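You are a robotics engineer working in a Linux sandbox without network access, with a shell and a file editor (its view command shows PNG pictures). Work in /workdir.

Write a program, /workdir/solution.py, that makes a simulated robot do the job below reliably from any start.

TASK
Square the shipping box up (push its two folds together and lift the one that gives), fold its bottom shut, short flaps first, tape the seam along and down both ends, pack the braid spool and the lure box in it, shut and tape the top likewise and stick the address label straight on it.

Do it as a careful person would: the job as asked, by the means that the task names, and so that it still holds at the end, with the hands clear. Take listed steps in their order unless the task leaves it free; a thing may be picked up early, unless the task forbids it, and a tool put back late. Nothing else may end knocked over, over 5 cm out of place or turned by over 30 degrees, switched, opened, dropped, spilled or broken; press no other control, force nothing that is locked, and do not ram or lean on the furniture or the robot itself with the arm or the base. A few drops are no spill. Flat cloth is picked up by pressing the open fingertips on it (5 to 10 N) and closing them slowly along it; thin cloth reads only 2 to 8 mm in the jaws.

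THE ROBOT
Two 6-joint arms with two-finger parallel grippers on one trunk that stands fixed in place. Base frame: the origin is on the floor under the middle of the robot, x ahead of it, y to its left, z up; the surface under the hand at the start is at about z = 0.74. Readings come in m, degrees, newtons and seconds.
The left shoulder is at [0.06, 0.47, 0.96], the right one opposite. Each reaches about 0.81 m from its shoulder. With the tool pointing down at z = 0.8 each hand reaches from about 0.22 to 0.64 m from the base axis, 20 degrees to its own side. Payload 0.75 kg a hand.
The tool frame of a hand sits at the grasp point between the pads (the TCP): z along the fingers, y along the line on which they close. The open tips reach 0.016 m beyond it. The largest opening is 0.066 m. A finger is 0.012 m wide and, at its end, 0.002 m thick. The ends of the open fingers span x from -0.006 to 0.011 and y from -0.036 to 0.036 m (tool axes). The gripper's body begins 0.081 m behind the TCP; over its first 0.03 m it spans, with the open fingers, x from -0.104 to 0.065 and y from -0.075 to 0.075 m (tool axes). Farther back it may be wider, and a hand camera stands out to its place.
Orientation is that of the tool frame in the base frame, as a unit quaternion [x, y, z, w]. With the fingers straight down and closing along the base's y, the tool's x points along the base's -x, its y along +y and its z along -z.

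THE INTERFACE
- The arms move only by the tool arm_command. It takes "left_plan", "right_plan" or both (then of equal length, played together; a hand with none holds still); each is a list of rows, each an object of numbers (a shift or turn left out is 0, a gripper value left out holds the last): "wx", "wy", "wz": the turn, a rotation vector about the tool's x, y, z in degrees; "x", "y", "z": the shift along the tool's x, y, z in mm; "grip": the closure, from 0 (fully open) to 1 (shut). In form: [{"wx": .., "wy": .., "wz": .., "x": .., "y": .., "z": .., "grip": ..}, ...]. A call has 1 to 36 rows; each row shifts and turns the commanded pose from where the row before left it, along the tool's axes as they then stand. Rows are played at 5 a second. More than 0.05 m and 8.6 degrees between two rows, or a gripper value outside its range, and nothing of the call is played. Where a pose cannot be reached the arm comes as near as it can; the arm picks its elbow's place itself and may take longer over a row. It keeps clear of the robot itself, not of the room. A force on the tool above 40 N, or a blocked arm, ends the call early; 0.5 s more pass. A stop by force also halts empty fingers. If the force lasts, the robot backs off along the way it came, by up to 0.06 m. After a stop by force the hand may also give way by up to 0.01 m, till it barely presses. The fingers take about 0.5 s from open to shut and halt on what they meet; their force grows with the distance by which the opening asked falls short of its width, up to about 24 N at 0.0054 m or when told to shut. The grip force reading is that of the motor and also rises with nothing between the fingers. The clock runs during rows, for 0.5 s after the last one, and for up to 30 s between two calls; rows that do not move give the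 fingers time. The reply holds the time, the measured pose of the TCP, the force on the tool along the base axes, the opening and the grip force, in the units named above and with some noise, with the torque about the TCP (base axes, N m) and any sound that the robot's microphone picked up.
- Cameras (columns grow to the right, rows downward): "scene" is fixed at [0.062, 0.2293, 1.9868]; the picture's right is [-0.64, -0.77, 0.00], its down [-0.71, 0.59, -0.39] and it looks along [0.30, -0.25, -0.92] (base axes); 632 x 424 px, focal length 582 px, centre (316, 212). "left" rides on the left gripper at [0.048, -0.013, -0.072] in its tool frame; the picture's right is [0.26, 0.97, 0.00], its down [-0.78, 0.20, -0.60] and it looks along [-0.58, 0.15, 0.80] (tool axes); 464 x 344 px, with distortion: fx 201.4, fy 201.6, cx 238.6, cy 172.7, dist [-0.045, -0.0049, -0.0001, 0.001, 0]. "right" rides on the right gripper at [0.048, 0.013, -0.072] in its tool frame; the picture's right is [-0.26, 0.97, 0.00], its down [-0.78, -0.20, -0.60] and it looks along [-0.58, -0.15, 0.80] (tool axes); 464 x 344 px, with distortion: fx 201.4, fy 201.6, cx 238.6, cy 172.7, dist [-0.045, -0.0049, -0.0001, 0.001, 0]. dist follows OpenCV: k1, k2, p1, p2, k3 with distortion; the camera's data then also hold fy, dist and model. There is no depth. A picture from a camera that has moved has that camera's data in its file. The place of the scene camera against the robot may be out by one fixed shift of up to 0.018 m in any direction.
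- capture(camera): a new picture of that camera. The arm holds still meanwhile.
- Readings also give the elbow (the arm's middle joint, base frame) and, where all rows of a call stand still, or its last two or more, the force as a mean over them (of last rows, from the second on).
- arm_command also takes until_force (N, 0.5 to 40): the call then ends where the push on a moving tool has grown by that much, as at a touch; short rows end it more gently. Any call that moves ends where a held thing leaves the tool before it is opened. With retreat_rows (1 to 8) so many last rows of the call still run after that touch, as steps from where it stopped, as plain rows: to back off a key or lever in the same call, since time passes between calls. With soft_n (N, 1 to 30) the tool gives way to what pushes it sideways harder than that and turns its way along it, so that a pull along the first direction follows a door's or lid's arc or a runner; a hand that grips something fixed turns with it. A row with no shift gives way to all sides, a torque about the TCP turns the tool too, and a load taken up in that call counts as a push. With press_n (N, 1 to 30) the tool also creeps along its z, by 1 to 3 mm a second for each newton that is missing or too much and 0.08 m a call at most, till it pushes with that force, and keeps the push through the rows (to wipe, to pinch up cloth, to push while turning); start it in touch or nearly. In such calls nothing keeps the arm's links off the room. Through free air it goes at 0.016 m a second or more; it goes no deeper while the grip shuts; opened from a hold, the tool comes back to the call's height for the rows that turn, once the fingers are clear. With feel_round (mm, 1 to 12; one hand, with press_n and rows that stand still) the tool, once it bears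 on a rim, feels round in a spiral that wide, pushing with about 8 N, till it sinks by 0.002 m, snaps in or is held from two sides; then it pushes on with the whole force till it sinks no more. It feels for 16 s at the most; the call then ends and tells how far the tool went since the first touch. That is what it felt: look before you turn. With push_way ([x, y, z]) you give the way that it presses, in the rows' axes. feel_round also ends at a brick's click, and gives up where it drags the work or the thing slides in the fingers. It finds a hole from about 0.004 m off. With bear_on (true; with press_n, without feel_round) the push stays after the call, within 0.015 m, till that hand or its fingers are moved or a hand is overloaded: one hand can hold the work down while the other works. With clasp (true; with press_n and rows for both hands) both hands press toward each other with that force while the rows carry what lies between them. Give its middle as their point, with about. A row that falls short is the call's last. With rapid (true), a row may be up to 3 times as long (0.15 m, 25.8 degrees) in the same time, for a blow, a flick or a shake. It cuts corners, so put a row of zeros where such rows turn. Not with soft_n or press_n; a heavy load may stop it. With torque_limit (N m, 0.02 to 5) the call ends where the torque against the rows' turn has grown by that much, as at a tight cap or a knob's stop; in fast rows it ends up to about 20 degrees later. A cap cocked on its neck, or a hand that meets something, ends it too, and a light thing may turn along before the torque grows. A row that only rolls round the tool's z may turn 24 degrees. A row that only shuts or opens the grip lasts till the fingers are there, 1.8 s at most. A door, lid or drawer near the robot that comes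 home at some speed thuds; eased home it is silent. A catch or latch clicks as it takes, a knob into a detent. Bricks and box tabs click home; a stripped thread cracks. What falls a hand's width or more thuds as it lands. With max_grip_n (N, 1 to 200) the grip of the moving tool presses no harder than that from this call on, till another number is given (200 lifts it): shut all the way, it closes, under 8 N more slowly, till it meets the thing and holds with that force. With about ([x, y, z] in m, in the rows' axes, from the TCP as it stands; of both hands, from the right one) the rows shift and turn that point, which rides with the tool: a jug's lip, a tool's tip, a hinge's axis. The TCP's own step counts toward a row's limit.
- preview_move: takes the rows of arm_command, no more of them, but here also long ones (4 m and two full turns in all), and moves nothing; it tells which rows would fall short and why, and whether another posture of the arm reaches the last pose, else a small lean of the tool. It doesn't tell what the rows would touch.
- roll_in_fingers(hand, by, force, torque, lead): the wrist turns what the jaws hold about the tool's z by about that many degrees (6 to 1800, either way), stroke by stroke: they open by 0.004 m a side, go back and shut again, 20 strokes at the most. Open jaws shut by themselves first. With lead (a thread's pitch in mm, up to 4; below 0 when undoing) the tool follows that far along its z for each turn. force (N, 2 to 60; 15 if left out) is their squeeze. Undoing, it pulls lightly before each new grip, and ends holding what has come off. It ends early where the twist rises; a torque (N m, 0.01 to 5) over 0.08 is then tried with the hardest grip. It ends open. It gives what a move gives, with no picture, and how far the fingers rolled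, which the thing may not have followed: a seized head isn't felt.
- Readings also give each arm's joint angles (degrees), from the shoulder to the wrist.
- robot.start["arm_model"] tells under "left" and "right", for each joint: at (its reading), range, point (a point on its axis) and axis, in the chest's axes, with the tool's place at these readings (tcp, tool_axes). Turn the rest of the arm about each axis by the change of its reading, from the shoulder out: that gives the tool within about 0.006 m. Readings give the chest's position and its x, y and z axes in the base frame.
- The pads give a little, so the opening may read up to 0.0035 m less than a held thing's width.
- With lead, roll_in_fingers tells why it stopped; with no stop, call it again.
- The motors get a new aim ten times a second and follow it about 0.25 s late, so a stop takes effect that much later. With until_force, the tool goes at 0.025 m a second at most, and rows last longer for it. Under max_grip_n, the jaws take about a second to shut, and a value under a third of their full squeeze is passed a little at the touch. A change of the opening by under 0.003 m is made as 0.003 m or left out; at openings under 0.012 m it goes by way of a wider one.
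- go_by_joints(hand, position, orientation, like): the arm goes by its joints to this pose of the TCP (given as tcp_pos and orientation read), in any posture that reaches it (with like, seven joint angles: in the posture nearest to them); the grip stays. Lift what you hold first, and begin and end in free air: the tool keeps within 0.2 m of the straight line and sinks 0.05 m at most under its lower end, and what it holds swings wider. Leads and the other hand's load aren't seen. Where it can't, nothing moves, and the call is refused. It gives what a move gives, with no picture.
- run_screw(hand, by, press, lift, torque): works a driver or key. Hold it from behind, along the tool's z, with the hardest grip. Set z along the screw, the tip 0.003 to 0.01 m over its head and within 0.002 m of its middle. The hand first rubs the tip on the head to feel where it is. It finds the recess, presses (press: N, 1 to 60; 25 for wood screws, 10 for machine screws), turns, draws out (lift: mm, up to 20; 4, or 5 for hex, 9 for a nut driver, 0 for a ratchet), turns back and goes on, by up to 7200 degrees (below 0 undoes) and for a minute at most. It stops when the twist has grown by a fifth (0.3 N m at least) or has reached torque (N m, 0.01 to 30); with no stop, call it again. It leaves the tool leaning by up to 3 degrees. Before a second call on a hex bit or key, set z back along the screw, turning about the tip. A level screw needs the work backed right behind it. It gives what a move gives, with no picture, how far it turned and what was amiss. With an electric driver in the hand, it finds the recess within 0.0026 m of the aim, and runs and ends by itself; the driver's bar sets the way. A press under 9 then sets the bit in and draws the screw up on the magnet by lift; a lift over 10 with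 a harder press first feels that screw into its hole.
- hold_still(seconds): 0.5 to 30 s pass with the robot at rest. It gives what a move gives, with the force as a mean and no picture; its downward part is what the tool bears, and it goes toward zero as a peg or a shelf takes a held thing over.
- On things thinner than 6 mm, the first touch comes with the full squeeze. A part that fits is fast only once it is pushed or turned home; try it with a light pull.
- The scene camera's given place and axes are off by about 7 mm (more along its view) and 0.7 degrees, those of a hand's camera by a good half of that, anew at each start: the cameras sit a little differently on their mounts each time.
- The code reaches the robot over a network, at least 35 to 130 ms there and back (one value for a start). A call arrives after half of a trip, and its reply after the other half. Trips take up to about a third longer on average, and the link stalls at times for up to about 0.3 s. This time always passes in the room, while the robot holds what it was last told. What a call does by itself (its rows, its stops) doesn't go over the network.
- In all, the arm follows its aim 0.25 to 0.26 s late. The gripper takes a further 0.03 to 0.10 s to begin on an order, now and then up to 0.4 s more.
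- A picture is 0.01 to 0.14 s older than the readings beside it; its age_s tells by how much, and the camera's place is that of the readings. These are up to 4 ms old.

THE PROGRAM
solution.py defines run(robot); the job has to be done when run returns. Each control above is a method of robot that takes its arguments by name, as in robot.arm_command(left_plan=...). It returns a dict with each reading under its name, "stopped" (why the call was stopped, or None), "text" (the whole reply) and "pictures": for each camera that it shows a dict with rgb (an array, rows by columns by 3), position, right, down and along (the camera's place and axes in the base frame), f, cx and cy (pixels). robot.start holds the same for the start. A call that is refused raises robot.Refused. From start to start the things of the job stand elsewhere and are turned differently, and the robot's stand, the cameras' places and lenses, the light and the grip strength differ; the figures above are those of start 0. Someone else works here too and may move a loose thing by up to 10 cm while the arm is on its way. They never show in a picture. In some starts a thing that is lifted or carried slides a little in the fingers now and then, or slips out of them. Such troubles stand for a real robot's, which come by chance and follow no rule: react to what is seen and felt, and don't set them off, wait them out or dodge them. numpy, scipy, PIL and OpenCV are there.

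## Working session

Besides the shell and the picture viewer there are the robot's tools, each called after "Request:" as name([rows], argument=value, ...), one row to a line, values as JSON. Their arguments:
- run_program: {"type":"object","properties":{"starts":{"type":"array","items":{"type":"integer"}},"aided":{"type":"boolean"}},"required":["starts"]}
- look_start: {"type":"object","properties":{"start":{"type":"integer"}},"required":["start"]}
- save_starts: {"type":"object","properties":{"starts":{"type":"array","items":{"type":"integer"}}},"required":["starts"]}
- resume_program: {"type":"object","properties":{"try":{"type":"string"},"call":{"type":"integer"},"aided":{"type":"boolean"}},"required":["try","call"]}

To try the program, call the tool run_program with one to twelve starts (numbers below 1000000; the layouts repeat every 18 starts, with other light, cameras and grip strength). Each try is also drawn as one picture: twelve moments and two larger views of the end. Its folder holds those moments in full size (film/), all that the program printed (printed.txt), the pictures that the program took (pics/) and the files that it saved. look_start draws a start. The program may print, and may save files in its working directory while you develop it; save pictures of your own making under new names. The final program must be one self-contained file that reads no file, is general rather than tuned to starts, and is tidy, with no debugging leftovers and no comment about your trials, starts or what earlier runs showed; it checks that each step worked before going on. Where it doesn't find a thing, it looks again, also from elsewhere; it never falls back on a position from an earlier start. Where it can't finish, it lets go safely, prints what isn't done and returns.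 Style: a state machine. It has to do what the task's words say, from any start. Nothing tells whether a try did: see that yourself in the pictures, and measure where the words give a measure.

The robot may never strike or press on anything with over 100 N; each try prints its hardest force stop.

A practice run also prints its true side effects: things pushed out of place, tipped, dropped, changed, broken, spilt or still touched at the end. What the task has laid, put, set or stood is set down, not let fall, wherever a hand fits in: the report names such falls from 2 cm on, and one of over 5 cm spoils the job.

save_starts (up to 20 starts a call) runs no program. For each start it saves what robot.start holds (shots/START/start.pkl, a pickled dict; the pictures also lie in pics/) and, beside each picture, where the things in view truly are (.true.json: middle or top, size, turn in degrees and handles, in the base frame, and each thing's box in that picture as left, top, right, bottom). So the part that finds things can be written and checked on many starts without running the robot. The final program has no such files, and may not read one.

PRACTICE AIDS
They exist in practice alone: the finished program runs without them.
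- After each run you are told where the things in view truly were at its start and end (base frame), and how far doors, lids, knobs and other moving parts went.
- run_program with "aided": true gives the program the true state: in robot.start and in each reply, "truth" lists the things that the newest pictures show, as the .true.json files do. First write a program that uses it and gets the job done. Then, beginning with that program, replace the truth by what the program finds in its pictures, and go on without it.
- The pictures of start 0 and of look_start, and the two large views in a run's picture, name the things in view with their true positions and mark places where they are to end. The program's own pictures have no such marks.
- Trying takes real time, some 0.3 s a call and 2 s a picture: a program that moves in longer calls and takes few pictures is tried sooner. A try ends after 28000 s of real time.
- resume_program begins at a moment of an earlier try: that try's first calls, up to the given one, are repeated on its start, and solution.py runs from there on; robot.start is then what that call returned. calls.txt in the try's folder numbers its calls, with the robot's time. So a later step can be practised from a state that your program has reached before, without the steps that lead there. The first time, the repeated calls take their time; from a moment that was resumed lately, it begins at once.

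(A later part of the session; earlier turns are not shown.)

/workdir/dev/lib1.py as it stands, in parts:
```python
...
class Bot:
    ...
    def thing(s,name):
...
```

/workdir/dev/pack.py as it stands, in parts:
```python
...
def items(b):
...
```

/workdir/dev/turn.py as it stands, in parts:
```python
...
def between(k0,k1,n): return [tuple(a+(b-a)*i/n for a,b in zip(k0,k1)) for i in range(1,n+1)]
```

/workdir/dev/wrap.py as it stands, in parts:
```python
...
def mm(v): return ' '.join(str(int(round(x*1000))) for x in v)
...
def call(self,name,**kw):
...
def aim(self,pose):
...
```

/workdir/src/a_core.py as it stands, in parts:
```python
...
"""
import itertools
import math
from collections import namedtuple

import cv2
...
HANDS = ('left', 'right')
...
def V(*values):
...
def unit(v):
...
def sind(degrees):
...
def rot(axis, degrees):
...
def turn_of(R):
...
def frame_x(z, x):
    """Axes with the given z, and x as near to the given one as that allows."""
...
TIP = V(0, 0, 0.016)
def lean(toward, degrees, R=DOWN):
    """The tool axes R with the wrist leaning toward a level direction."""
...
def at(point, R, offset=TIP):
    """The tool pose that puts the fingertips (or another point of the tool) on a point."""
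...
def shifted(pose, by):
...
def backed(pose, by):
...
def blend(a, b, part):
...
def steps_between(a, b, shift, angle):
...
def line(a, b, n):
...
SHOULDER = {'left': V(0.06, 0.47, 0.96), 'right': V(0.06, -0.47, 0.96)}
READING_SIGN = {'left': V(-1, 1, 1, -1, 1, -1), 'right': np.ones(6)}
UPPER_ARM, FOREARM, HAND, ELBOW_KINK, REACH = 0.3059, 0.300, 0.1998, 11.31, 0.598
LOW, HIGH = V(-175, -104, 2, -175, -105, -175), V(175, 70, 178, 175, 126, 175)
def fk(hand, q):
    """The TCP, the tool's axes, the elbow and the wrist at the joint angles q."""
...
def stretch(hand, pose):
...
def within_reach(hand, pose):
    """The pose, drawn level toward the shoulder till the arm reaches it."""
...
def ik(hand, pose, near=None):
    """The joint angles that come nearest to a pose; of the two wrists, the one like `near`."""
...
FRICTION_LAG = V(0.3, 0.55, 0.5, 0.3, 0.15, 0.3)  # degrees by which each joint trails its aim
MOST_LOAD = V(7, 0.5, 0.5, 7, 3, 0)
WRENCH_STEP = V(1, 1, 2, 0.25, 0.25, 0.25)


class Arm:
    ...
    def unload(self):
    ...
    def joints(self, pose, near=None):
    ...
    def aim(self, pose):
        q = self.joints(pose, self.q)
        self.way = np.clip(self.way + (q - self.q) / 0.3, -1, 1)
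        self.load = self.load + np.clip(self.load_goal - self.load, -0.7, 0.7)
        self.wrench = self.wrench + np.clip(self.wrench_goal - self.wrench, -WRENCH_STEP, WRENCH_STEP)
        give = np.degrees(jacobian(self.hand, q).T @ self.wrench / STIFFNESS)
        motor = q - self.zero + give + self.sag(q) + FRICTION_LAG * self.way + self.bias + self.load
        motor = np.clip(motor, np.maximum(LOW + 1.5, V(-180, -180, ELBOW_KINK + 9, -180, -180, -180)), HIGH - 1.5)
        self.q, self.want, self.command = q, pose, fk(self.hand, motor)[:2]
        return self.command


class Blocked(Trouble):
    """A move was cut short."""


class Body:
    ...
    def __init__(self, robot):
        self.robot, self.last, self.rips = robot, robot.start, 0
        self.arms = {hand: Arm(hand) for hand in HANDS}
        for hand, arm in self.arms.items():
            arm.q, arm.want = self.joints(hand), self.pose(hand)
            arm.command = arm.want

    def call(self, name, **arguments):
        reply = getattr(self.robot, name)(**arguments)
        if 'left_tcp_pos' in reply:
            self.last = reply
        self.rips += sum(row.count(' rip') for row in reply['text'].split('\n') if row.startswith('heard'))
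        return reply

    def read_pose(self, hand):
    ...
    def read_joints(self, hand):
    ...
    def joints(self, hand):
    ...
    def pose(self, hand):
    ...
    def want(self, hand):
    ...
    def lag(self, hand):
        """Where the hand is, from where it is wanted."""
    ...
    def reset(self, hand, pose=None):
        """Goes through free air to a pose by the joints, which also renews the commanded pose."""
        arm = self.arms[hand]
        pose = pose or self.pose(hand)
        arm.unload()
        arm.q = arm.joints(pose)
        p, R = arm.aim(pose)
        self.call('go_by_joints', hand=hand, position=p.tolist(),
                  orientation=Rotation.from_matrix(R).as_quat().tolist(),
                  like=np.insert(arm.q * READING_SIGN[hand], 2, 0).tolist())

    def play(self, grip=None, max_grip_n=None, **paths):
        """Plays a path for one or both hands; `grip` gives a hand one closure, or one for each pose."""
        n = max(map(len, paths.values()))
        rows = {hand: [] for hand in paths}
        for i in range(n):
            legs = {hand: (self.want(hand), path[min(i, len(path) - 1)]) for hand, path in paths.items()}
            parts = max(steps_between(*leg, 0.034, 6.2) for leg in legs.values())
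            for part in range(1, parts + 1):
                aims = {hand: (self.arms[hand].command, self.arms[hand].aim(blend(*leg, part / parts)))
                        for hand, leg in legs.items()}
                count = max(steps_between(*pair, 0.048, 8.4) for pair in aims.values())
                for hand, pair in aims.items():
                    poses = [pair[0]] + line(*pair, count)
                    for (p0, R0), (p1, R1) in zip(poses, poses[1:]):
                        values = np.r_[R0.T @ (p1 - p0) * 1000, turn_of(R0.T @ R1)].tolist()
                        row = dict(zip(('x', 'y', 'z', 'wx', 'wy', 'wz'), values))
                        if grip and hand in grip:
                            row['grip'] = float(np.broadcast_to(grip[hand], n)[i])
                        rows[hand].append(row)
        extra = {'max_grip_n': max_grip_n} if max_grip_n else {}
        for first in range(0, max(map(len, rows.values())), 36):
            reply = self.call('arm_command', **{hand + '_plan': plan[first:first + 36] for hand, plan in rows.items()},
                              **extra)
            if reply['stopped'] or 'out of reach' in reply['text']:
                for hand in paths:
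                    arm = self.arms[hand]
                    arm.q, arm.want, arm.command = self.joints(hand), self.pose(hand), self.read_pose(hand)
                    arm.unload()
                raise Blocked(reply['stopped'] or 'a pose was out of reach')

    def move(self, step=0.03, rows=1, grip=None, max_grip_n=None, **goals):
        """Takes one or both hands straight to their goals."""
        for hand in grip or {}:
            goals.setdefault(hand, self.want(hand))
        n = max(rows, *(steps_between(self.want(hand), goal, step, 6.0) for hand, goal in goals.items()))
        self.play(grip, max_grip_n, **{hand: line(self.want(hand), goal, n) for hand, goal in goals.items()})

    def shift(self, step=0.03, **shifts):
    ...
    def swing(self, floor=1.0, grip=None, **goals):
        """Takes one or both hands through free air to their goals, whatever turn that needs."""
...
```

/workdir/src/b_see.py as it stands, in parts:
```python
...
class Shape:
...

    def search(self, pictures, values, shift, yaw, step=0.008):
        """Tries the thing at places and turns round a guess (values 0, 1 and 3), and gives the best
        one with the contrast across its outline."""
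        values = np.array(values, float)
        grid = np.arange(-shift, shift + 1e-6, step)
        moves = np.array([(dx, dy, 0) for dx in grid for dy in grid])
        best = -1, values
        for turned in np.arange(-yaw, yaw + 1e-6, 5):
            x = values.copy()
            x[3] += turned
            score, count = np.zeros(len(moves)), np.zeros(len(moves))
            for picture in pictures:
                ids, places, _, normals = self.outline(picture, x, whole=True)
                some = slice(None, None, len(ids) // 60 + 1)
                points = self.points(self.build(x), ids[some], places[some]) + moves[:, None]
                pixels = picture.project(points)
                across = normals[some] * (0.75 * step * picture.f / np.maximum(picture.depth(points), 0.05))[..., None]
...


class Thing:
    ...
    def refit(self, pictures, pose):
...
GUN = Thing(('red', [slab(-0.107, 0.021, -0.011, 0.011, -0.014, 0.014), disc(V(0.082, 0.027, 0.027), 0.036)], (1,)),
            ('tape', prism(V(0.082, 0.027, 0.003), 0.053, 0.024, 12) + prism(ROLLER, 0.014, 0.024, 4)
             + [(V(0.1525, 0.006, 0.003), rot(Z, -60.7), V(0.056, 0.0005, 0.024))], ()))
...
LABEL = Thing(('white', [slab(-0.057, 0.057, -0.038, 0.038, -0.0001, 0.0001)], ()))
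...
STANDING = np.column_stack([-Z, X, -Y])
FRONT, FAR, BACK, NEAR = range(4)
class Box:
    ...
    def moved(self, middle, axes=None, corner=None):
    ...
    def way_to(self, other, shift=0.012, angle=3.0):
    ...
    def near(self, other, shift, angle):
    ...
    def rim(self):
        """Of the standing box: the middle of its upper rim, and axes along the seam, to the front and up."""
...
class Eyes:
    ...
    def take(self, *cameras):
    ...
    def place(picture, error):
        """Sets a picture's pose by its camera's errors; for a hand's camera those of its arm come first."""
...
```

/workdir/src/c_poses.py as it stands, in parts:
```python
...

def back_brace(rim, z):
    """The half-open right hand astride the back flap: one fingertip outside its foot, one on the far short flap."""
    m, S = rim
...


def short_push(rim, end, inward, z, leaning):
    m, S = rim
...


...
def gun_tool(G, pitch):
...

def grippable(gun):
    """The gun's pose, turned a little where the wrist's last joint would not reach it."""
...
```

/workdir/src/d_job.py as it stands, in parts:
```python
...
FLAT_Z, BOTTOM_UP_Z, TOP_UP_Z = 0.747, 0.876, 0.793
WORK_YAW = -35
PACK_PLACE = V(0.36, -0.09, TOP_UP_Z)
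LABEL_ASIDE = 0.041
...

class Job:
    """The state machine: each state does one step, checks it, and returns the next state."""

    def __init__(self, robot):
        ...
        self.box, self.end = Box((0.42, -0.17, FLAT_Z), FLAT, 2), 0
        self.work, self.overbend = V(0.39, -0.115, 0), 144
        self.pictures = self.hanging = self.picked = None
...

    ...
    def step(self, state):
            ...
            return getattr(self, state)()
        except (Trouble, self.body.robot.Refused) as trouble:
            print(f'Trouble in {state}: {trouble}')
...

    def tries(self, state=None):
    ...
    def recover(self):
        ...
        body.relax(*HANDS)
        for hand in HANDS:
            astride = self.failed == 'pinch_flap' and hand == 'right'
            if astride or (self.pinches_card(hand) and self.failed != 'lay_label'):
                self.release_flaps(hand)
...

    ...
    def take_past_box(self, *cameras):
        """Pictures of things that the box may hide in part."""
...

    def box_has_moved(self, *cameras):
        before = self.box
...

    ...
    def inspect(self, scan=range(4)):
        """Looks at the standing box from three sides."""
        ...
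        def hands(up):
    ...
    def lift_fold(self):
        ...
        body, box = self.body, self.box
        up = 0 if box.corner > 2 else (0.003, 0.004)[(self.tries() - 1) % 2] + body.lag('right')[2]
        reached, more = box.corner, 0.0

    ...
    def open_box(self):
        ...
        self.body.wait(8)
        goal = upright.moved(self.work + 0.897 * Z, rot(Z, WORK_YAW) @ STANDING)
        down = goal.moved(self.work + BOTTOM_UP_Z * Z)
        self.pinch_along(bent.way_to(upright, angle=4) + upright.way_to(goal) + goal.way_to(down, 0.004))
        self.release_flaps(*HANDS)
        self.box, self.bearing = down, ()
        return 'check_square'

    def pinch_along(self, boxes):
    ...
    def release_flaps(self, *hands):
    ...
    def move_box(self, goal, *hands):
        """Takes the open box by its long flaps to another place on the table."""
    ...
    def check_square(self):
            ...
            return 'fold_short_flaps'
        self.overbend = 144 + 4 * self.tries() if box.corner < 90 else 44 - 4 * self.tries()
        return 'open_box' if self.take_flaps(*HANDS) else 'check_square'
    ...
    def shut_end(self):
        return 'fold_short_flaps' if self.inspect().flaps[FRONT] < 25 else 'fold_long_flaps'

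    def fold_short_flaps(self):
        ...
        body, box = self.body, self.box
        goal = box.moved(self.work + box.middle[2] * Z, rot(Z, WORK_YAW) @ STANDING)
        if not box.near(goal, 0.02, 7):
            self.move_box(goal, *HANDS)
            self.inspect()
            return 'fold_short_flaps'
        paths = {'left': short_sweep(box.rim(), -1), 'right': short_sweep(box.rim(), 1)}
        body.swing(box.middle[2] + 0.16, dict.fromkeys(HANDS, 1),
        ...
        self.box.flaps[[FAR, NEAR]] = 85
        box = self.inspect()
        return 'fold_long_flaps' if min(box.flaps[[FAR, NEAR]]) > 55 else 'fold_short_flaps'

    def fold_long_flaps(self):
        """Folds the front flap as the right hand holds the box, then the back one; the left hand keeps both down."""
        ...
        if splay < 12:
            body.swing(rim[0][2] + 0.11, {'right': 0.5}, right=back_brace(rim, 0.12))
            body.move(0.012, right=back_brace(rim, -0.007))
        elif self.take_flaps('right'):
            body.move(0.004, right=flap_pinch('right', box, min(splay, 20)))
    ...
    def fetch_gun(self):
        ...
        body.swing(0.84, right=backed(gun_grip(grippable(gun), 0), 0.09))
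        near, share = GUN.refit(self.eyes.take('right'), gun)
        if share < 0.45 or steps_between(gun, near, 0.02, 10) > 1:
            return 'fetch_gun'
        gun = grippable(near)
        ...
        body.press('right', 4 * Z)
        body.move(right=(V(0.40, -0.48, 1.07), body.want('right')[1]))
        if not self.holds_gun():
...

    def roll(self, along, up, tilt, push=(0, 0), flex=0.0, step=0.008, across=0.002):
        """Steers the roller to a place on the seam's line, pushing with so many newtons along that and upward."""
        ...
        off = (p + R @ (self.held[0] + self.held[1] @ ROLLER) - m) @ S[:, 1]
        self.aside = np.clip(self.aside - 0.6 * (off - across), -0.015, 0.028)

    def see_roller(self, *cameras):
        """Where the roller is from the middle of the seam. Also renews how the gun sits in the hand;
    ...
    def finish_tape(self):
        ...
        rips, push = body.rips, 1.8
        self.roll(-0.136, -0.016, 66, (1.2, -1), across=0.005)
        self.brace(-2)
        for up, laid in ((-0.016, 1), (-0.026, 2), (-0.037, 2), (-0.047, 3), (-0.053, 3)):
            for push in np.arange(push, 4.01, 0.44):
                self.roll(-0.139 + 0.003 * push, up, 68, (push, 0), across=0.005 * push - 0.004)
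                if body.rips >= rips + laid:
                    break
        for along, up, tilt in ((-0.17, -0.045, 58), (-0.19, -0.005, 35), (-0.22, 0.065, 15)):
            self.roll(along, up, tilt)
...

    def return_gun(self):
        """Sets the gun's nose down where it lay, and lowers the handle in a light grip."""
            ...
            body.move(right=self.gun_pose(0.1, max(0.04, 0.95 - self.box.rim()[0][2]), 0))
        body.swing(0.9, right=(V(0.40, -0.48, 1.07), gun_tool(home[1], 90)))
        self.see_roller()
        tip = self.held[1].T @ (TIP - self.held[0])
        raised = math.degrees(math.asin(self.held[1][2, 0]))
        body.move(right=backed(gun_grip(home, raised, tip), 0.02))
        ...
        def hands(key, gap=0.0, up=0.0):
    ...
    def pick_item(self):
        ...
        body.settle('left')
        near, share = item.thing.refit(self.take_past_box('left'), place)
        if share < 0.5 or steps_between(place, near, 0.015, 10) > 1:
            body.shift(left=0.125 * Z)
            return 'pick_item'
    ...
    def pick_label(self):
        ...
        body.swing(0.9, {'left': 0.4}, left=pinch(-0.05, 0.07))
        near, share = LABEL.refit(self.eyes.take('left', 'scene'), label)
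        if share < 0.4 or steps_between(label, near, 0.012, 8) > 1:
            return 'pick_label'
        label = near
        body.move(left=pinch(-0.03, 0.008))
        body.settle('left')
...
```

```bash
cd /workdir; python3 dev/lf.py 110 111 | cut -c1-170; F=1 C=170 dev/R 111 66 122 131
```

```text
110_start36 touch 758 F 17 | above [6, 5, 16, 33] Fy [-16, -17, -17] c ['2', '5', '11', '18'] max 95
110_start37 touch 757 F 18 | above [7, 7, 15, 34] Fy [-17, -18, -17] c ['-', '4', '11', '18'] max 95
110_start40 touch 758 F 21 | above [6, 6, 17, 17] Fy [-16, 0, 1] c ['2', '2', '-', '-'] max 2
110_start40 touch 756 F 24 | above [5, 4, 16, 35] Fy [-16, -18, -17] c ['2', '5', '12', '18'] max 95
110_start41 touch 756 F 11 | above [7, 7, 19, 36] Fy [-17, -19, -18] c ['2', '6', '12', '18'] max 95
110_start45 touch 757 F 15 | above [7, 6, 17, 35] Fy [-15, -15, -15] c ['2', '6', '12', '18'] max 95
110_start46 touch 759 F 31 | above [7, 7, 16, 37] Fy [-18, -17, -18] c ['2', '5', '12', '18'] max 95
110_start47 touch 758 F 17 | above [8, 8, 18, 18] Fy [-17, 1, 1] c ['2', '2', '-', '-'] max 2
110_start47 touch 758 F 13 | above [6, 7, 18, 38] Fy [-17, -18, -17] c ['-', '6', '12', '19'] max 94
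110_start48 touch 756 F 10 | above [6, 6, 17, 36] Fy [-16, -16, -16] c ['2', '6', '12', '19'] max 90
110_start51 touch 756 F 16 | above [6, 7, 14, 33] Fy [-15, -15, -16] c ['2', '4', '11', '17'] max 96
110_start62 touch 758 F 15 | above [6, 7, 20, 38] Fy [-17, -18, -17] c ['2', '7', '13', '19'] max 97
111_start38 touch 759 F 22 | above [5, 5, 13, 33] Fy [-19, -20, -19] c ['2', '5', '11', '18'] max 94
111_start39 touch 756 F 14 | above [4, 4, 15, 34] Fy [-18, -18, -16] c ['2', '5', '11', '18'] max 94
111_start42 touch 757 F 14 | above [5, 5, 15, 34] Fy [-17, -18, -17] c ['-', '5', '11', '18'] max 95
111_start49 touch 759 F 18 | above [5, 5, 17, 34] Fy [-16, -17, -16] c ['2', '6', '11', '19'] max 94
111_start50 touch 755 F 12 | above [4, 4, 15, 33] Fy [-19, -18, -17] c ['2', '5', '11', '18'] max 94
111_start52 touch 758 F 18 | above [3, 2, 13, 32] Fy [-15, -15, -17] c ['2', '2', '2', '2'] max 2
111_start52 touch 758 F 17 | above [4, 4, 11, 32] Fy [-16, -20, -18] c ['2', '4', '11', '17'] max 94
111_start53 touch 756 F 15 | above [4, 3, 14, 33] Fy [-16, -17, -19] c ['2', '2', '2', '2'] max 2
111_start53 touch 757 F 16 | above [4, 4, 15, 34] Fy [-16, -18, -18] c ['2', '5', '11', '18'] max 95
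111_start54 touch 758 F 18 | above [3, 3, 15, 33] Fy [-18, -17, -8] c ['-', '2', '2', '2'] max 2
111_start54 touch 758 F 13 | above [5, 5, 15, 34] Fy [-15, -19, -17] c ['2', '5', '12', '18'] max 95
111_start58 touch 756 F 17 | above [4, 4, 13, 32] Fy [-15, -15, -17] c ['-', '2', '2', '2'] max 2
111_start58 touch 756 F 16 | above [5, 5, 16, 34] Fy [-17, -18, -17] c ['2', '5', '11', '18'] max 96
111_start61 touch 756 F 17 | above [4, 4, 14, 35] Fy [-17, -17, -18] c ['2', '4', '11', '17'] max 95
111_start65 touch 757 F 14 | above [2, 2, 14, 32] Fy [-15, -17, -17] c ['2', '2', '2', '2'] max 2
111_start65 touch 757 F 12 | above [4, 5, 16, 33] Fy [-16, -16, -16] c ['-', '6', '11', '18'] max 94
111_start66 touch 755 F 8 | above [3, 4, 17, 34] Fy [-17, -16, -16] c ['2', '2', '2', '2'] max 2
111_start66 touch 755 F 7 | above [3, 4, 15, 34] Fy [-17, -16, -16] c ['2', '5', '12', '9'] max 12
111_start66 touch 755 F 7 | above [6, 6, 18, 35] Fy [-15, -17, -15] c ['2', '6', '12', '18'] max 95
#122 |l 380 -21 756 e 0 -1 3 F -2 2 5 |r 468 -452 755 e -2 2 2 F -4 -0 7
== lift_fold end 0
#123 |l 380 -21 756 e 0 0 2 F -7 9 6 |r 468 -452 758 e -1 1 -2 F 6 -1 -4
#124 |r 473 -454 761 e 3 -1 1 F 3 -1 -4
#125 |r 468 -451 759 e -2 2 -1 F 6 -1 -4
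#126 |l 384 -24 756 e 3 2 1 F -12 22 6 |r 465 -448 758 e -4 0 -1 F 4 -9 -4 || 426 -230 747 y102 c2 [0 0 0 ? 0 0 0 ?]
#127 |l 385 -24 756 e 3 2 2 F -11 27 8 |r 464 -448 759 e -5 0 0 F 4 -17 -3 || 427 -231 747 y102 c2 [0 0 0 ? 0 0 0 ?]
#128 |l 385 -24 756 e 3 2 2 F -7 24 12 |r 463 -448 770 e -5 0 -2 F 4 -16 -3 || 426 -231 751 y102 c5 [0 0 0 ? 0 0 0 ?]
#129 |l 385 -25 756 e 3 3 2 F -9 26 9 |r 463 -446 789 e -4 0 -1 F 6 -16 -2 || 426 -230 760 y102 c12 [0 0 0 ? 0 0 0 ?]
#130 |l 386 -26 756 e 3 3 2 F -2 4 2 |r 463 -446 807 e -4 -3 0 F 0 -2 -0 || 427 -231 769 y102 c9 [0 0 0 ? 0 0 0 ?]
    !! stopped in row 5 (left hand): the force on the tool passed its limit at 40 N (the readings are from after the stop); the commanded pose is now the mea []
   TROUBLE in lift_fold
== recover end 0
#131 |l 386 -26 916 e 0 -3 9 F 0 0 -4 |r 467 -452 962 e 2 1 5 F 0 1 -4 LIMl 2 || 430 -235 747 y102 c2 [0 0 0 ? 0 0 0 ?]
```

```bash
cd /workdir; cp -r src src_111; cat dev/ed.py; grep -n "play(" src/*.py | grep -v "play(right=\|play(\*\*\|play(left="; grep -h "out of reach" runs/1[01]*/log.txt runs/09*/log.txt | sed -E 's/.*hand out of reach/ /; s/[0-9]+\.[0-9]+/N/g; s/rows? [0-9]+/row K/g' | cut -c1-150 | sort | uniq -c | sort -rn | head
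```

```text
def sub(f,a,b,n=1):
    f='/workdir/'+({'a':'src/a_core.py','b':'src/b_see.py','c':'src/c_poses.py','d':'src/d_job.py','w':'dev/wrap.py'}.get(f,f))
    s=open(f).read(); assert s.count(a)>=1,(f,a); assert n==0 or s.count(a)==n,(a,s.count(a)); open(f,'w').write(s.replace(a,b))
def between(f,a,b,new):
    f='/workdir/'+({'a':'src/a_core.py','b':'src/b_see.py','c':'src/c_poses.py','d':'src/d_job.py','w':'dev/wrap.py'}.get(f,f))
    s=open(f).read(); assert s.count(a)==1,(a,s.count(a)); i=s.index(a); j=s.index(b,i+1); open(f,'w').write(s[:i]+new+s[j:])
src/a_core.py:339:    def play(self, grip=None, max_grip_n=None, **paths):
src/a_core.py:374:        self.play(grip, max_grip_n, **{hand: line(self.want(hand), goal, n) for hand, goal in goals.items()})
src/a_core.py:396:        self.play(grip, **{hand: self.joint_path(hand, goal, floor) for hand, goal in goals.items()})
src/c_poses.py:88:def clear_splay(box):
src/d_job.py:360:        viewpoint, pinch = body.want('left'), front_pinch(box, clear_splay(box))
     51  , approached as far as the arm can: row K (row K: the arm would meet the robot's body; short by N m and N degrees)"]
     12  , approached as far as the arm can: row K (row K: joint 3 at its end (1 is at the shoulder); short by N m and N degrees)']
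      6  , approached as far as the arm can: row K (row K: joint 3, 5 at its end (1 is at the shoulder); short by N m and N degrees)']
      4  , approached as far as the arm can: row K (row K: joint 6 at its end (1 is at the shoulder); short by N m and N degrees)']
      4     raise Blocked(reply['stopped'] or 'a pose was out of reach')
      3 <run_path>.Blocked: a pose was out of reach
      3  , approached as far as the arm can: row K (row K: the arm is stretched; short by N m and N degrees)']
      3  , approached as far as the arm can: row K (row K: the arm can't take that pose from this posture; short by N m and N degrees)"]
      2  , approached as far as the arm can: row K (row K: joint 4 at its end (1 is at the shoulder); short by N m and N degrees)']
      1  , approached as far as the arm can: row K (row K: joint 5 at its end (1 is at the shoulder); short by N m and N degrees)']
```

```bash
cd /workdir; cat > /tmp/e.py <<'E'
import sys; sys.path.insert(0,'dev'); from ed import *
sub('a','import math\n','import math\nimport re\n')
sub('a','import itertools\n','import contextlib\nimport itertools\n')
sub('a',"""        motor = np.clip(motor, np.maximum(LOW + 1.5, V(-180, -180, ELBOW_KINK + 9, -180, -180, -180)), HIGH - 1.5)
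        self.q, self.want, self.command = q, pose, fk(self.hand, motor)[:2]
""","""        p, R, _, wrist = fk(self.hand, np.clip(motor, LOW + 1.5, HIGH - 1.5))
        out = wrist - SHOULDER[self.hand]
        self.q, self.want, self.command = q, pose, (p - max(np.linalg.norm(out) - MOST_STRETCH, 0) * unit(out), R)
""")
sub('a',"MOST_LOAD = V(7, 0.5, 0.5, 7, 3, 0)\n","MOST_LOAD = V(7, 0.5, 0.5, 7, 3, 0)\nMOST_STRETCH = 0.6025\n")
between('a',"        arm.q = arm.joints(pose)\n        p, R = arm.aim(pose)","    def move(self",'''        arm.q = arm.joints(pose)
        self.go_by_joints(hand, arm.aim(pose), arm.q)

    def go_by_joints(self, hand, command, near):
        self.call('go_by_joints', hand=hand, position=command[0].tolist(),
                  orientation=Rotation.from_matrix(command[1]).as_quat().tolist(),
                  like=np.insert(ik(hand, command, near) * READING_SIGN[hand], 2, 0).tolist())

    def commands(self, paths):
        """The poses to command for these paths, from the present ones on and one row apart."""
        commands = {hand: [self.arms[hand].command] for hand in paths}
        for i in range(max(map(len, paths.values()))):
            legs = {hand: (self.want(hand), path[min(i, len(path) - 1)]) for hand, path in paths.items()}
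            parts = max(steps_between(*leg, 0.034, 6.2) for leg in legs.values())
            for part in range(1, parts + 1):
                aims = {hand: self.arms[hand].aim(blend(*leg, part / parts)) for hand, leg in legs.items()}
                count = max(steps_between(commands[hand][-1], aims[hand], 0.048, 8.4) for hand in paths)
                for hand, poses in commands.items():
                    poses += line(poses[-1], aims[hand], count)
        return commands

    def play(self, grip=None, max_grip_n=None, **paths):
        """Plays a path for one or both hands. An elbow that sticks at full stretch is freed by the joints."""
        commands, extra = self.commands(paths), {'max_grip_n': max_grip_n} if max_grip_n else {}
        while max(map(len, commands.values())) > 1:
            plans = {hand + '_plan': [row(*pair, (grip or {}).get(hand)) for pair in zip(poses, poses[1:37])]
                     for hand, poses in commands.items()}
            reply = self.call('arm_command', **plans, **extra)
            stuck = re.search(r'row (\\d+): (joint 3|the arm is stretched)', reply['text'])
            if reply['stopped'] or ('out of reach' in reply['text'] and not stuck):
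                self.start_afresh(*paths)
                raise Blocked(reply['stopped'] or 'a pose was out of reach')
            commands = {hand: poses[int(stuck[1]) if stuck else 36:] for hand, poses in commands.items()}
            for hand in paths if stuck else ():
                self.go_by_joints(hand, commands[hand][0], self.read_joints(hand))

    def start_afresh(self, *hands):
        """Takes the poses where the hands are for the wanted and commanded ones."""
        for hand in hands:
            arm = self.arms[hand]
            arm.q, arm.want, arm.command = self.joints(hand), self.pose(hand), self.read_pose(hand)
            arm.unload()

''')
sub('a',"""        for hand, arm in self.arms.items():
            arm.q, arm.want = self.joints(hand), self.pose(hand)
            arm.command = arm.want
""","        self.start_afresh(*HANDS)\n")
sub('a',"""        self.rips += sum(row.count(' rip') for row in reply['text'].split('\\n') if row.startswith('heard'))""",
"""        self.rips += sum(text.count(' rip') for text in reply['text'].split('\\n') if text.startswith('heard'))""")
sub('a','''class Blocked(Trouble):
''','''def row(a, b, grip):
    """The row of a plan that leads from one pose to another."""
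    values = np.r_[a[1].T @ (b[0] - a[0]) * 1000, turn_of(a[1].T @ b[1]), [] if grip is None else grip]
    return dict(zip(('x', 'y', 'z', 'wx', 'wy', 'wz', 'grip'), values.tolist()))


class Blocked(Trouble):
''')
sub('a',"""        reply = getattr(self.robot, name)(**arguments)
""","""        try:
            reply = getattr(self.robot, name)(**arguments)
        except self.robot.Refused as refusal:
            self.start_afresh(*HANDS)
            raise Blocked(refusal) from refusal
""")
sub('d',"except (Trouble, self.body.robot.Refused) as trouble:","except Trouble as trouble:")
between('d',"        if low:\n            lift","        for hand in HANDS:\n            body.reset(hand)\n","""        for back in (0.03, 0) if low else ():
            lift = np.clip(1.14 - min(body.want(hand)[0][2] for hand in low), 0, 0.12)
            clear = {hand: shifted(backed(body.want(hand), back), lift * Z) for hand in low}
            with contextlib.suppress(Blocked):
                body.move(0.015, **{hand: within_reach(hand, pose) for hand, pose in clear.items()})
                break
""")
# brace
between('c',"def back_brace(","def short_push",'''def back_brace(rim, z, splay=0.0):
    """The half-open right hand astride the back flap: one fingertip outside its foot, one on the far short flap.
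    Higher up, it keeps the flap's edge between the fingers."""
    m, S = rim
    return at(m + S @ V(0.06, -0.071 - (0.17 + sind(splay)) * np.clip(z, 0, 0.085), z),
              lean(S[:, 0], 5, frame_x(-Z, -S[:, 0])))


''')
sub('d',"""            body.swing(rim[0][2] + 0.11, {'right': 0.5}, right=back_brace(rim, 0.12))
            body.move(0.012, right=back_brace(rim, -0.007))
""","""            body.swing(rim[0][2] + 0.11, {'right': 0.2}, right=back_brace(rim, 0.12, splay))
            body.move(0.008, right=back_brace(rim, 0.065, splay))
            body.move(0.012, grip={'right': 0.5}, right=back_brace(rim, -0.007))
""")
sub('d',"""        return 'fold_short_flaps' if self.inspect().flaps[FRONT] < 25 else 'fold_long_flaps'
""","""        box = self.inspect()
        short_folded = min(box.flaps[[FAR, NEAR]]) > 70 and box.near(at_work(box), 0.02, 7)
        return 'fold_long_flaps' if short_folded or box.flaps[FRONT] > 25 else 'fold_short_flaps'
""")
sub('d',"""        goal = box.moved(self.work + box.middle[2] * Z, rot(Z, WORK_YAW) @ STANDING)
        if not box.near(goal, 0.02, 7):
            self.move_box(goal, *HANDS)
            self.inspect()
            return 'fold_short_flaps'
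""","""        if not box.near(at_work(box), 0.02, 7):
            self.move_box(at_work(box), *HANDS)
            return 'shut_end'
""")
sub('d',"WORK_YAW = -35\n","")
sub('d',"self.work, self.overbend = V(0.39, -0.115, 0), 144","self.overbend = 144")
sub('d',"class Job:",'''def at_work(box):
    """The standing box at the place where its ends are shut."""
    return box.moved((0.39, -0.115, box.middle[2]), rot(Z, -35) @ STANDING)


class Job:''')
between('d',"        goal = upright.moved(self.work + 0.897","        self.release_flaps(*HANDS)\n        self.box, self.bearing","""        high, low = (upright.moved((0.39, -0.12, z), rot(Z, -6) @ STANDING) for z in (0.915, 0.89))
        down = at_work(upright.moved(BOTTOM_UP_Z * Z))
        self.pinch_along(bent.way_to(upright, angle=4) + upright.way_to(high) + high.way_to(low, 0.008)
                         + low.way_to(at_work(low)) + at_work(low).way_to(down, 0.004))
""")
sub('d',"(0.003, 0.004)[(self.tries() - 1) % 2]","(0.0042, 0.005, 0.0034)[(self.tries() - 1) % 3]")
# gun
sub('d',"body.move(right=(V(0.40, -0.48, 1.07), body.want('right')[1]))","body.move(right=gun_aloft(gun))")
sub('d',"body.swing(0.9, right=(V(0.40, -0.48, 1.07), gun_tool(home[1], 90)))","body.swing(0.9, right=gun_aloft(home))")
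sub('c',"def grippable(",'''def gun_aloft(gun):
    """The hand with the gun, high up on the line from the shoulder to the gun's place."""
    out = unit((gun[0] - SHOULDER['right']) * V(1, 1, 0))
    return SHOULDER['right'] + 0.34 * out + 0.11 * Z, gun_tool(gun[1], 90)


def grippable(''')
sub('d',"        tip = self.held[1].T @ (TIP - self.held[0])\n","        tip = np.maximum(self.held[1].T @ (TIP - self.held[0]), (-1, -1, -0.02))\n")
sub('d',"""        self.roll(-0.136, -0.016, 66, (1.2, -1), across=0.005)
""","""        self.roll(-0.136, -0.016, 66, (1.2, -1))
""")
sub('d',"""                self.roll(-0.139 + 0.003 * push, up, 68, (push, 0), across=0.005 * push - 0.004)
                if body.rips >= rips + laid:
                    break
""","""                self.roll_near_end(up, push)
                if body.rips >= rips + laid:
                    break
""")
sub('d',"    def return_gun(self):",'''    def roll_near_end(self, up, push):
        """Pushes the roller on the near end. Where that swings the gun aside in the fingers, lines it up anew."""
        held = self.held
        self.roll(-0.139 + 0.003 * push, up, 68, (push, 0))
        self.see_roller()
        if self.held[1][2, 0] < held[1][2, 0] - 0.04:
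            self.roll(-0.139, up, 68)
            self.roll(-0.139 + 0.003 * push, up, 68, (push, 0))
        else:
            self.held = held

    def return_gun(self):''')
sub('d',"step=0.008, across=0.002):","step=0.008):")
sub('d',"0.6 * (off - across), -0.015, 0.028)","0.6 * (off - 0.001), -0.015, 0.02)")
E
python3 /tmp/e.py; grep -n "self.work\|WORK_YAW\|Refused" src/*.py dev/wrap.py; cat dev/mk.py; python3 dev/mk.py from=111:65:lift_blank stop=fetch_gun
```

```text
src/a_core.py:298:        except self.robot.Refused as refusal:
import sys,glob,pickle
# mk.py [final] [stop=state[:end]] [from=try:start:state[:end[:nth]]] [as=state]
src=''.join(open(f).read() for f in sorted(glob.glob('/workdir/src/[a-z]_*.py')))
A=dict((a.split('=')+[''])[:2] for a in sys.argv[1:])
if 'final' not in A:
    st=(A.get('stop','')+':0').split(':'); res=None
    if 'from' in A:
        t,s,state,*more=A['from'].split(':'); d=glob.glob(f'/workdir/runs/{int(t):03d}_start{s}')[0]; H=pickle.load(open(d+'/hist.pkl','rb'))
        ns=[n for n,(k,p) in H.items() if k==state and pickle.loads(p)[2]['end']==int((more+[0])[0])]; n=ns[int(more[1]) if len(more)>1 else 0]
        res=(n,H[n][1],A.get('as')); print(d.split('/')[-1],n)
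    src+=open('/workdir/dev/wrap.py').read()+f'\nSTOP={(st[0],int(st[1]))!r}\nRESUME={res!r}\n'
    if 'x' in A: src+=open('/workdir/dev/'+A['x']).read()
compile(src,'s','exec'); open('/workdir/solution.py','w').write(src)
111_start65 174
```

```bash
cd /workdir; cat > /tmp/e.py <<'E'
import sys; sys.path.insert(0,'dev'); from ed import *
sub('d',"    def box_has_moved(",'''    def confirmed(self, thing, pictures, pose):
        """The thing's pose in pictures from close by, or None if it is no longer where it was seen."""
        near, share = thing.refit(pictures, pose)
        return near if share * min(self.tries(), 2) > 0.45 and steps_between(pose, near, 0.016, 10) == 1 else None

    def box_has_moved(''')
sub('d',"""        near, share = GUN.refit(self.eyes.take('right'), gun)
        if share < 0.45 or steps_between(gun, near, 0.02, 10) > 1:
""","""        near = self.confirmed(GUN, self.eyes.take('right'), gun)
        if not near:
""")
sub('d',"""        near, share = item.thing.refit(self.take_past_box('left'), place)
        if share < 0.5 or steps_between(place, near, 0.015, 10) > 1:
""","""        near = self.confirmed(item.thing, self.take_past_box('left'), place)
        if not near:
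""")
sub('d',"""        near, share = LABEL.refit(self.eyes.take('left', 'scene'), label)
        if share < 0.4 or steps_between(label, near, 0.012, 8) > 1:
            return 'pick_label'
        label = near
""","""        label = self.confirmed(LABEL, self.eyes.take('left', 'scene'), label)
        if not label:
            return 'pick_label'
""")
E
python3 /tmp/e.py; python3 dev/mk.py from=111:65:lift_blank stop=turn_over; awk 'length>120' src/*.py
```

```text
111_start65 174
```

Request:
resume_program(try="111_start65", call=174, aided=true)

```text
start 65: the program ran to its end; ended at 557 s after 101 calls; force stops 0; side effects: none; picture: runs/112_start65/film.png
truly, at the start (base frame, m): braid spool middle [0.493, 0.155, 0.76], turned 89.0 degrees; shipping box inside top [0.405, -0.14, 0.828], turned -90.0 degrees; lure box middle [0.323, 0.164, 0.757], turned -91.0 degrees; address label middle [0.57, 0.09, 0.815], turned -90.0 degrees; shipping box back bottom flap middle [0.356, -0.31, 0.752], turned to 0.0 degrees (shut 90.0, open 0.0); shipping box front bottom flap middle [0.356, -0.14, 0.742], turned to 0.0 degrees (shut 90.0, open 0.0); shipping box left bottom flap middle [0.36, -0.105, 0.749], turned to 0.0 degrees (shut 90.0, open 0.0); shipping box back wall middle [0.45, -0.31, 0.752], turned to 178.0 degrees (shut 90.0, open 0.0); shipping box left wall middle [0.45, -0.105, 0.749], turned to 2.0 degrees (shut 90.0, open 0.0); shipping box back top flap middle [0.544, -0.31, 0.752], turned to 0.0 degrees (shut 90.0, open 0.0); shipping box front top flap middle [0.544, -0.14, 0.742], turned to 0.0 degrees (shut 90.0, open 0.0); shipping box left top flap middle [0.54, -0.105, 0.749], turned to 0.0 degrees (shut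 90.0, open 0.0); label feeder middle [0.596, 0.09, 0.777], turned -90.0 degrees; red tape gun middle [0.464, -0.541, 0.769], turned 10.0 degrees; black crank grip middle [0.48, 0.435, 0.766], turned -90.0 degrees
truly, at the end (base frame, m): shipping box middle [0.557, -0.069, 0.876], turned 161.0 degrees; braid spool middle [0.493, 0.155, 0.76], turned 89.0 degrees; shipping box inside top [0.529, -0.152, 0.921], turned 161.0 degrees; lure box middle [0.323, 0.164, 0.757], turned -91.0 degrees; address label middle [0.57, 0.09, 0.815], turned -90.0 degrees; black crank grip middle [0.48, 0.435, 0.766], turned -90.0 degrees; flanged drag sleeve middle [0.48, 0.52, 0.759], turned -90.0 degrees; red tape gun middle [0.464, -0.541, 0.769], turned 10.0 degrees; shipping box back bottom flap middle [0.435, -0.198, 0.97], turned to -5.0 degrees (shut 90.0, open 0.0); gold cap nut middle [0.55, 0.45, 0.757], turned -90.0 degrees; black drag washer middle [0.55, 0.52, 0.759], turned -90.0 degrees; shipping box back wall middle [0.437, -0.194, 0.876], turned to 115.8 degrees (shut 90.0, open 0.0); parts board middle [0.555, 0.535, 0.751], turned -90.0 degrees; crank arm middle [0.623, 0.46, 0.772], turned 180.0 degrees
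truly, parts that move: shipping box back bottom flap turns from 90 (shut) to 0 (open) degrees: 0 at the start, -14 to 0 on the way, -5 at the end; shipping box front bottom flap turns from 90 (shut) to 0 (open) degrees: 0 at the start, -8.5 to 0.6 on the way, -0.6 at the end; shipping box left bottom flap turns from 90 (shut) to 0 (open) degrees: 0 at the start, 0 to 0 on the way, -0 at the end; shipping box back wall turns from 90 (shut) to 0 (open) degrees: 178 at the start, 71.7 to 178 on the way, 115.8 at the end; shipping box left wall turns from 90 (shut) to 0 (open) degrees: 2 at the start, 2 to 108.3 on the way, 64.2 at the end; shipping box back top flap turns from 90 (shut) to 0 (open) degrees: 0 at the start, -0.2 to 1.1 on the way, 1 at the end; shipping box front top flap turns from 90 (shut) to 0 (open) degrees: 0 at the start, 0 to 2.7 on the way, 1.1 at the end; shipping box left top flap turns from 90 (shut) to 0 (open) degrees: 0 at the start, -1.6 to 0 on the way, -1.2 at the end
Trouble in open_box: stopped in row 13 (left hand): the arm was blocked; the commanded pose is now the measured one
Not done: square the box up, fold the bottom shut, tape the bottom, pack the box, fold the top shut, tape the top, stick the label on
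```

```bash
cd /workdir; dev/S 112 | sed 's/(LIM.-[34]) //g; s/| .*//' | cut -c1-700;  C=200 dev/R 112 65 175 222 | sed 's/approached as far as the arm can//'
```

```text
65: LiBl174 (#175None ['left hand out of reach, approached as far as the arm can: row) TaFrFl181 OpBo188 (#190stopped in row 13 (left hand): the arm was blocked; the commanded po) (TROUBLE in open_box) Re190 (#191None ['left hand out of reach, approached as far as the arm can: row) (LIMl-6) (LIMl-5) (#198None ['left hand out of reach, approached as far as the arm can: row) FiBo203 ChSq208 ChSq217 (LIMl-28) ChSq226 (LIMl-28) ChSq235 (LIMl-28) ChSq244 (LIMl-28) ChSq253 (LIMl-28) ChSq262 (LIMl-29) Re271 Le274 #275 
#175 |l 361 -60 1083 e -10 -171 -50 w59.0 LIMl 1 || 431 -252 808 y95 up -0.33 c17 [0 0 -13 ? 3 -2 -0 ?]
 ['left hand out of reach, : row 1 (row 1: joint 3 at its end (1 is at the shoulder); short by 0.012 m and 1.0 degrees)']
#176 |l 362 -47 1095 e -9 -157 -37 w59.0
#177 |l 386 55 1122 e 15 -56 -10 w59.0 || 431 -252 808 y95 up -0.34 c16 [0 0 -13 ? 3 -2 -0 ?]
#178 |r 429 -165 1047 e 5 1 -2 w2.5 || 397 -111 910 y3 up -0.99 c50 [0 0 -5 ? 1 -1 -0 ?]
#179 |r 426 -165 1045 e 1 1 -4 w2.5 || 396 -107 910 y-1 c50 [0 0 -5 ? 1 -1 -0 ?]
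#180 |r 424 -166 1047 e 0 0 -2 w2.5 || 395 -108 912 y-1 c50 [0 0 -5 ? 1 -1 -0 ?]
#181 |r 425 -168 1047 e 1 -2 -2 w2.5 || 396 -111 912 y-1 up -0.99 c50 [0 0 -5 ? 1 -1 -0 ?]
== take_front_flap end 0
#182 || 396 -111 911 y-1 up -0.99 c50 [0 0 -5 ? 1 -1 -0 ?]
      seen 396 -112 916 y-0 up -0.99 c49 [0 0 0 0 0 0 0 0]
#185 |l 378 -9 1081 e 0 -2 10 w59.0 LIMl 1 || 396 -112 911 y-1 up -0.99 c50 [0 0 -5 0 1 -1 -0 1]
#186 |l 380 -31 1027 e 5 -1 5 w59.0 LIMl 3
#187 |l 384 -29 1024 e 8 -13 7 w3.0 || 398 -118 912 y0 up -0.99 c47 [-6 0 -6 0 1 -1 -0 1]
#188 |l 384 -29 1024 e 8 -13 6 w3.0
== open_box end 0
#189 |l 358 -2 1019 e 84 4 -7 w2.5 |r 467 -245 1038 e -40 -11 1 w2.5 || 407 -127 903 y-19 c99 [-5 0 -14 0 1 -1 -0 1]
#190 |l 364 3 1019 e 91 10 -7 w2.5 |r 507 -236 1039 e 0 -2 1 w3.0 || 431 -121 903 y-18 c108 [-4 0 -12 0 1 -1 -0 1]
    !! stopped in row 13 (left hand): the arm was blocked; the commanded pose is now the measured one []
   TROUBLE in open_box
== recover end 0
#191 |l 365 5 1032 e 1 1 23 w2.7 |r 507 -236 1031 e 0 0 2 w2.5 LIMl -1 || 435 -112 906 y-18 c108 [-8 0 -8 0 1 -1 -0 1]
 ['left hand out of reach, : row 3 (row 3: joint 3 at its end (1 is at the shoulder); short by 0.005 m and 0.0 degrees)']
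#192 |l 368 4 1018 e 4 1 9 w2.5 || 434 -118 898 y-18 c108 [-5 0 -11 0 1 -1 -0 1]
#193 |r 507 -237 1027 e 1 -1 -2 w2.7 || 434 -118 896 y-18 c108 [-6 0 -11 0 1 -1 -0 1]
#194 |l 367 4 1017 e 3 0 8 w39.5 LIMl 0 || 455 -116 900 y-18 c95 [-1 0 -8 -5 1 -1 -0 1]
#195 |l 362 24 1054 e -8 12 -9 w39.5 LIMl -6 || 478 -119 904 y-19 c80 [-1 0 -7 -1 1 -1 -0 1]
#196 |r 507 -236 1027 e 0 0 -2 w39.5 || 498 -124 876 y-17 c65 [-1 -0 -5 -1 1 -1 1 1]
#197 |r 504 -246 1080 e 1 1 -3 w39.5
#198 |l 336 60 1123 e 26 -36 -46 w39.5 |r 474 -261 1156 e 13 8 -33 w39.5 LIMl -5 LIMr 0
 ['left hand out of reach, : row 7 (row 7: joint 3, 5 at its end (1 is at the shoulder); short by 0.016 m and 0.0 degrees)']
#199 |l 330 70 1137 e 19 -26 -33 w39.5
#200 |r 473 -261 1157 e 13 8 -33 w39.5
#201 |l 310 96 1168 e 0 0 -2 w39.5 |r 461 -268 1190 e 1 1 0 w39.5 || 498 -124 876 y-17 c65 [-1 -0 -5 -1 ? -1 1 1]
#202 |l 310 95 1166 e 0 0 -2 w39.5 LIMl 0
#203 |r 461 -268 1190 e 0 0 0 w39.5 LIMr -0
== find_box end 0
#204 |l 309 90 1103 e 1 0 -1 w39.5 |r 349 -233 1173 e 1 0 -1 w39.5 LIMl 1 LIMr 0 || 498 -125 876 y-17 c65 [-1 -0 -5 -1 1 ? 1 1]
#208 |l 299 421 1051 e -1 1 1 w39.5 |r 301 -520 1080 e 1 0 0 w39.5 || 498 -124 876 y-17 c65 [? ? -5 ? ? ? ? ?]
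== check_square end 0
#209 |l 420 60 1106 e -1 -2 2 w39.5 |r 460 -260 1174 e 0 1 1 w39.5 LIMr 0 || 498 -125 876 y-17 c65 [-1 -0 -5 -1 1 ? 1 1]
      seen 499 -122 876 y-16 c64 [-0 0 -5 0 0 0 0 0]
#213 |l 411 47 1007 e -2 1 4 w52.5 |r 516 -221 1051 e 1 -1 1 w52.5 LIMl -4 LIMr 0 || 498 -124 876 y-17 c65 [-1 -0 -5 -1 1 -1 1 1]
#214 |l 422 34 967 e -57 69 -28 w52.5 |r 517 -216 992 e 1 0 -3 w52.5 LIMl -30
#215 |l 422 34 965 e -57 69 -30 w0.0 |r 517 -216 992 e 1 -1 -3 w2.5 LIMl -30 || 498 -126 876 y-17 c65 [-1 -0 -5 -1 1 -1 1 1]
#216 |l 423 33 965 e -57 68 -30 w40.0 |r 515 -217 991 e -1 -1 -3 w39.5 LIMl -30
#217 |l 412 47 1002 e -67 82 -48 w40.0 |r 514 -219 1050 e -1 1 0 w39.5 LIMl -36
== check_square end 0
#218 |l 421 61 1102 e 1 -1 -2 w40.0 |r 462 -260 1173 e 1 1 0 w39.5 LIMl -28 LIMr 0 || 498 -126 876 y-17 c65 [-1 -0 -5 -1 1 ? 1 1]
      seen 499 -124 876 y-17 c64 [-0 0 -5 0 0 0 0 0]
#222 |l 412 47 1005 e -1 2 2 w53.0 |r 515 -222 1049 e 1 0 0 w52.5 LIMl -4 LIMr 0 || 498 -126 876 y-17 c65 [-1 -0 -5 -1 1 -1 1 1]
```

```bash
cd /workdir; cat > dev/x3.py <<'E'

def lift_blank(self):
    b=self.body
    def st(t): print(t,b.last['left_joint angles'],round(1000*stretch('left',b.read_pose('left')),1),'cmd',round(1000*stretch('left',b.arms['left'].command),1),mm(b.lag('left')))
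    st('0'); print(b.arms['left'].zero.round(1))
    c=b.arms['left'].command; out=unit(c[0]-HAND*c[1][:,2]-SHOULDER['left'])
    for k in (0.004,0.012,0.02,0.03,0):
        b.go_by_joints('left',shifted(c,-k*out),b.read_joints('left')); st(k); print('   ',ik('left',shifted(c,-k*out)).round(0))
    w=b.want('left')
    for i in range(2):
        b.shift(left=0.03*out); st('out'); b.move(left=w); st('back')
Job.lift_blank=lift_blank
E
python3 dev/mk.py from=111:65:lift_blank x=x3.py
```

```text
111_start65 174
```

Request:
resume_program(try="111_start65", call=174, aided=true)

```text
start 65: the program ran to its end; ended at 360 s after 11 calls; force stops 0; side effects: order carton back bottom is still touched; picture: runs/113_start65/film.png
truly, at the start (base frame, m): braid spool middle [0.493, 0.155, 0.76], turned 89.0 degrees; shipping box inside top [0.405, -0.14, 0.828], turned -90.0 degrees; lure box middle [0.323, 0.164, 0.757], turned -91.0 degrees; address label middle [0.57, 0.09, 0.815], turned -90.0 degrees; shipping box back bottom flap middle [0.356, -0.31, 0.752], turned to 0.0 degrees (shut 90.0, open 0.0); shipping box front bottom flap middle [0.356, -0.14, 0.742], turned to 0.0 degrees (shut 90.0, open 0.0); shipping box left bottom flap middle [0.36, -0.105, 0.749], turned to 0.0 degrees (shut 90.0, open 0.0); shipping box back wall middle [0.45, -0.31, 0.752], turned to 178.0 degrees (shut 90.0, open 0.0); shipping box left wall middle [0.45, -0.105, 0.749], turned to 2.0 degrees (shut 90.0, open 0.0); shipping box back top flap middle [0.544, -0.31, 0.752], turned to 0.0 degrees (shut 90.0, open 0.0); shipping box front top flap middle [0.544, -0.14, 0.742], turned to 0.0 degrees (shut 90.0, open 0.0); shipping box left top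 flap middle [0.54, -0.105, 0.749], turned to 0.0 degrees (shut 90.0, open 0.0); label feeder middle [0.596, 0.09, 0.777], turned -90.0 degrees; red tape gun middle [0.464, -0.541, 0.769], turned 10.0 degrees; black crank grip middle [0.48, 0.435, 0.766], turned -90.0 degrees
truly, at the end (base frame, m): shipping box middle [0.415, -0.171, 0.785], turned -85.0 degrees; braid spool middle [0.493, 0.155, 0.76], turned 89.0 degrees; shipping box inside top [0.403, -0.172, 0.882], turned -85.0 degrees; lure box middle [0.323, 0.164, 0.757], turned -91.0 degrees; address label middle [0.57, 0.09, 0.815], turned -90.0 degrees; shipping box back bottom flap middle [0.362, -0.34, 0.872], turned to -12.6 degrees (shut 90.0, open 0.0); shipping box front bottom flap middle [0.327, -0.179, 0.817], turned to 0.5 degrees (shut 90.0, open 0.0); shipping box left bottom flap middle [0.337, -0.139, 0.841], turned to 0.0 degrees (shut 90.0, open 0.0); shipping box right bottom flap middle [0.356, -0.379, 0.837], turned to 0.0 degrees (shut 90.0, open 0.0); shipping box back wall middle [0.446, -0.333, 0.832], turned to 164.2 degrees (shut 90.0, open 0.0); shipping box left wall middle [0.421, -0.132, 0.81], turned to 15.8 degrees (shut 90.0, open 0.0); shipping box right wall middle [0.44, -0.373, 0.807], turned to 15.8 degrees (shut 90.0, open 0.0); shipping box back top flap middle [0.534, -0.326, 0.8], turned to -0.2 degrees (shut 90.0, open 0.0); shipping box front top flap middle [0.504, -0.164, 0.754], turned to 2.6 degrees (shut 90.0, open 0.0); shipping box left top flap middle [0.506, -0.125, 0.78], turned to -1.6 degrees (shut 90.0, open 0.0); shipping box right top flap middle [0.524, -0.365, 0.776], turned to 1.1 degrees (shut 90.0, open 0.0)
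truly, parts that move: shipping box back bottom flap turns from 90 (shut) to 0 (open) degrees: 0 at the start, -12.7 to 0 on the way, -12.6 at the end; shipping box front bottom flap turns from 90 (shut) to 0 (open) degrees: 0 at the start, 0 to 0.5 on the way, 0.5 at the end; shipping box left bottom flap turns from 90 (shut) to 0 (open) degrees: 0 at the start, 0 to 0 on the way, 0 at the end; shipping box back wall turns from 90 (shut) to 0 (open) degrees: 178 at the start, 163 to 178 on the way, 164.2 at the end; shipping box left wall turns from 90 (shut) to 0 (open) degrees: 2 at the start, 2 to 17 on the way, 15.8 at the end; shipping box back top flap turns from 90 (shut) to 0 (open) degrees: 0 at the start, -0.2 to 0 on the way, -0.2 at the end; shipping box front top flap turns from 90 (shut) to 0 (open) degrees: 0 at the start, 0 to 2.7 on the way, 2.6 at the end; shipping box left top flap turns from 90 (shut) to 0 (open) degrees: 0 at the start, -1.6 to 0 on the way, -1.6 at the end
0 [60.1, 53.7, 0.0, 2.2, 3.6, 95.4, -13.8] 604.3 cmd 599.1 4 -4 -1
[ 1.1  0.   0.  -2.7  1.9 -1.2]
0.004 [60.1, 52.2, 0.0, 2.2, 3.6, 96.4, -13.9] 603.9 cmd 599.1 1 2 13
    [-60.  36.  33.  -4.  79.  15.]
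0.012 [60.1, 52.3, 0.0, 2.2, 3.6, 97.0, -13.9] 604.0 cmd 599.1 0 3 11
    [-60.  32.  40.  -4.  76.  15.]
0.02 [60.1, 52.3, 0.0, 2.2, 3.6, 97.0, -13.9] 604.0 cmd 599.1 0 3 11
    [-60.  30.  46.  -4.  73.  16.]
0.03 [60.1, 52.3, 0.0, 2.2, 3.6, 97.0, -13.9] 604.0 cmd 599.1 0 3 11
    [-60.  27.  51.  -4.  70.  16.]
0 [60.1, 52.3, 0.0, 2.1, 3.7, 96.6, -13.9] 604.1 cmd 599.1 0 2 12
    [-60.  38.  29.  -4.  81.  15.]
out [60.1, 53.2, 0.0, 2.1, 3.7, 95.7, -13.3] 603.8 cmd 602.5 -10 20 -12
back [60.2, 52.7, 0.0, 2.2, 3.6, 96.2, -13.9] 603.9 cmd 598.3 1 0 7
out [60.3, 53.2, 0.0, 2.2, 3.4, 95.6, -13.3] 603.7 cmd 602.5 -11 19 -12
back [60.3, 52.7, 0.0, 2.2, 3.9, 96.3, -13.9] 604.1 cmd 598.3 -1 -1 8
Not done: square the box up, fold the bottom shut, tape the bottom, pack the box, fold the top shut, tape the top, stick the label on
```

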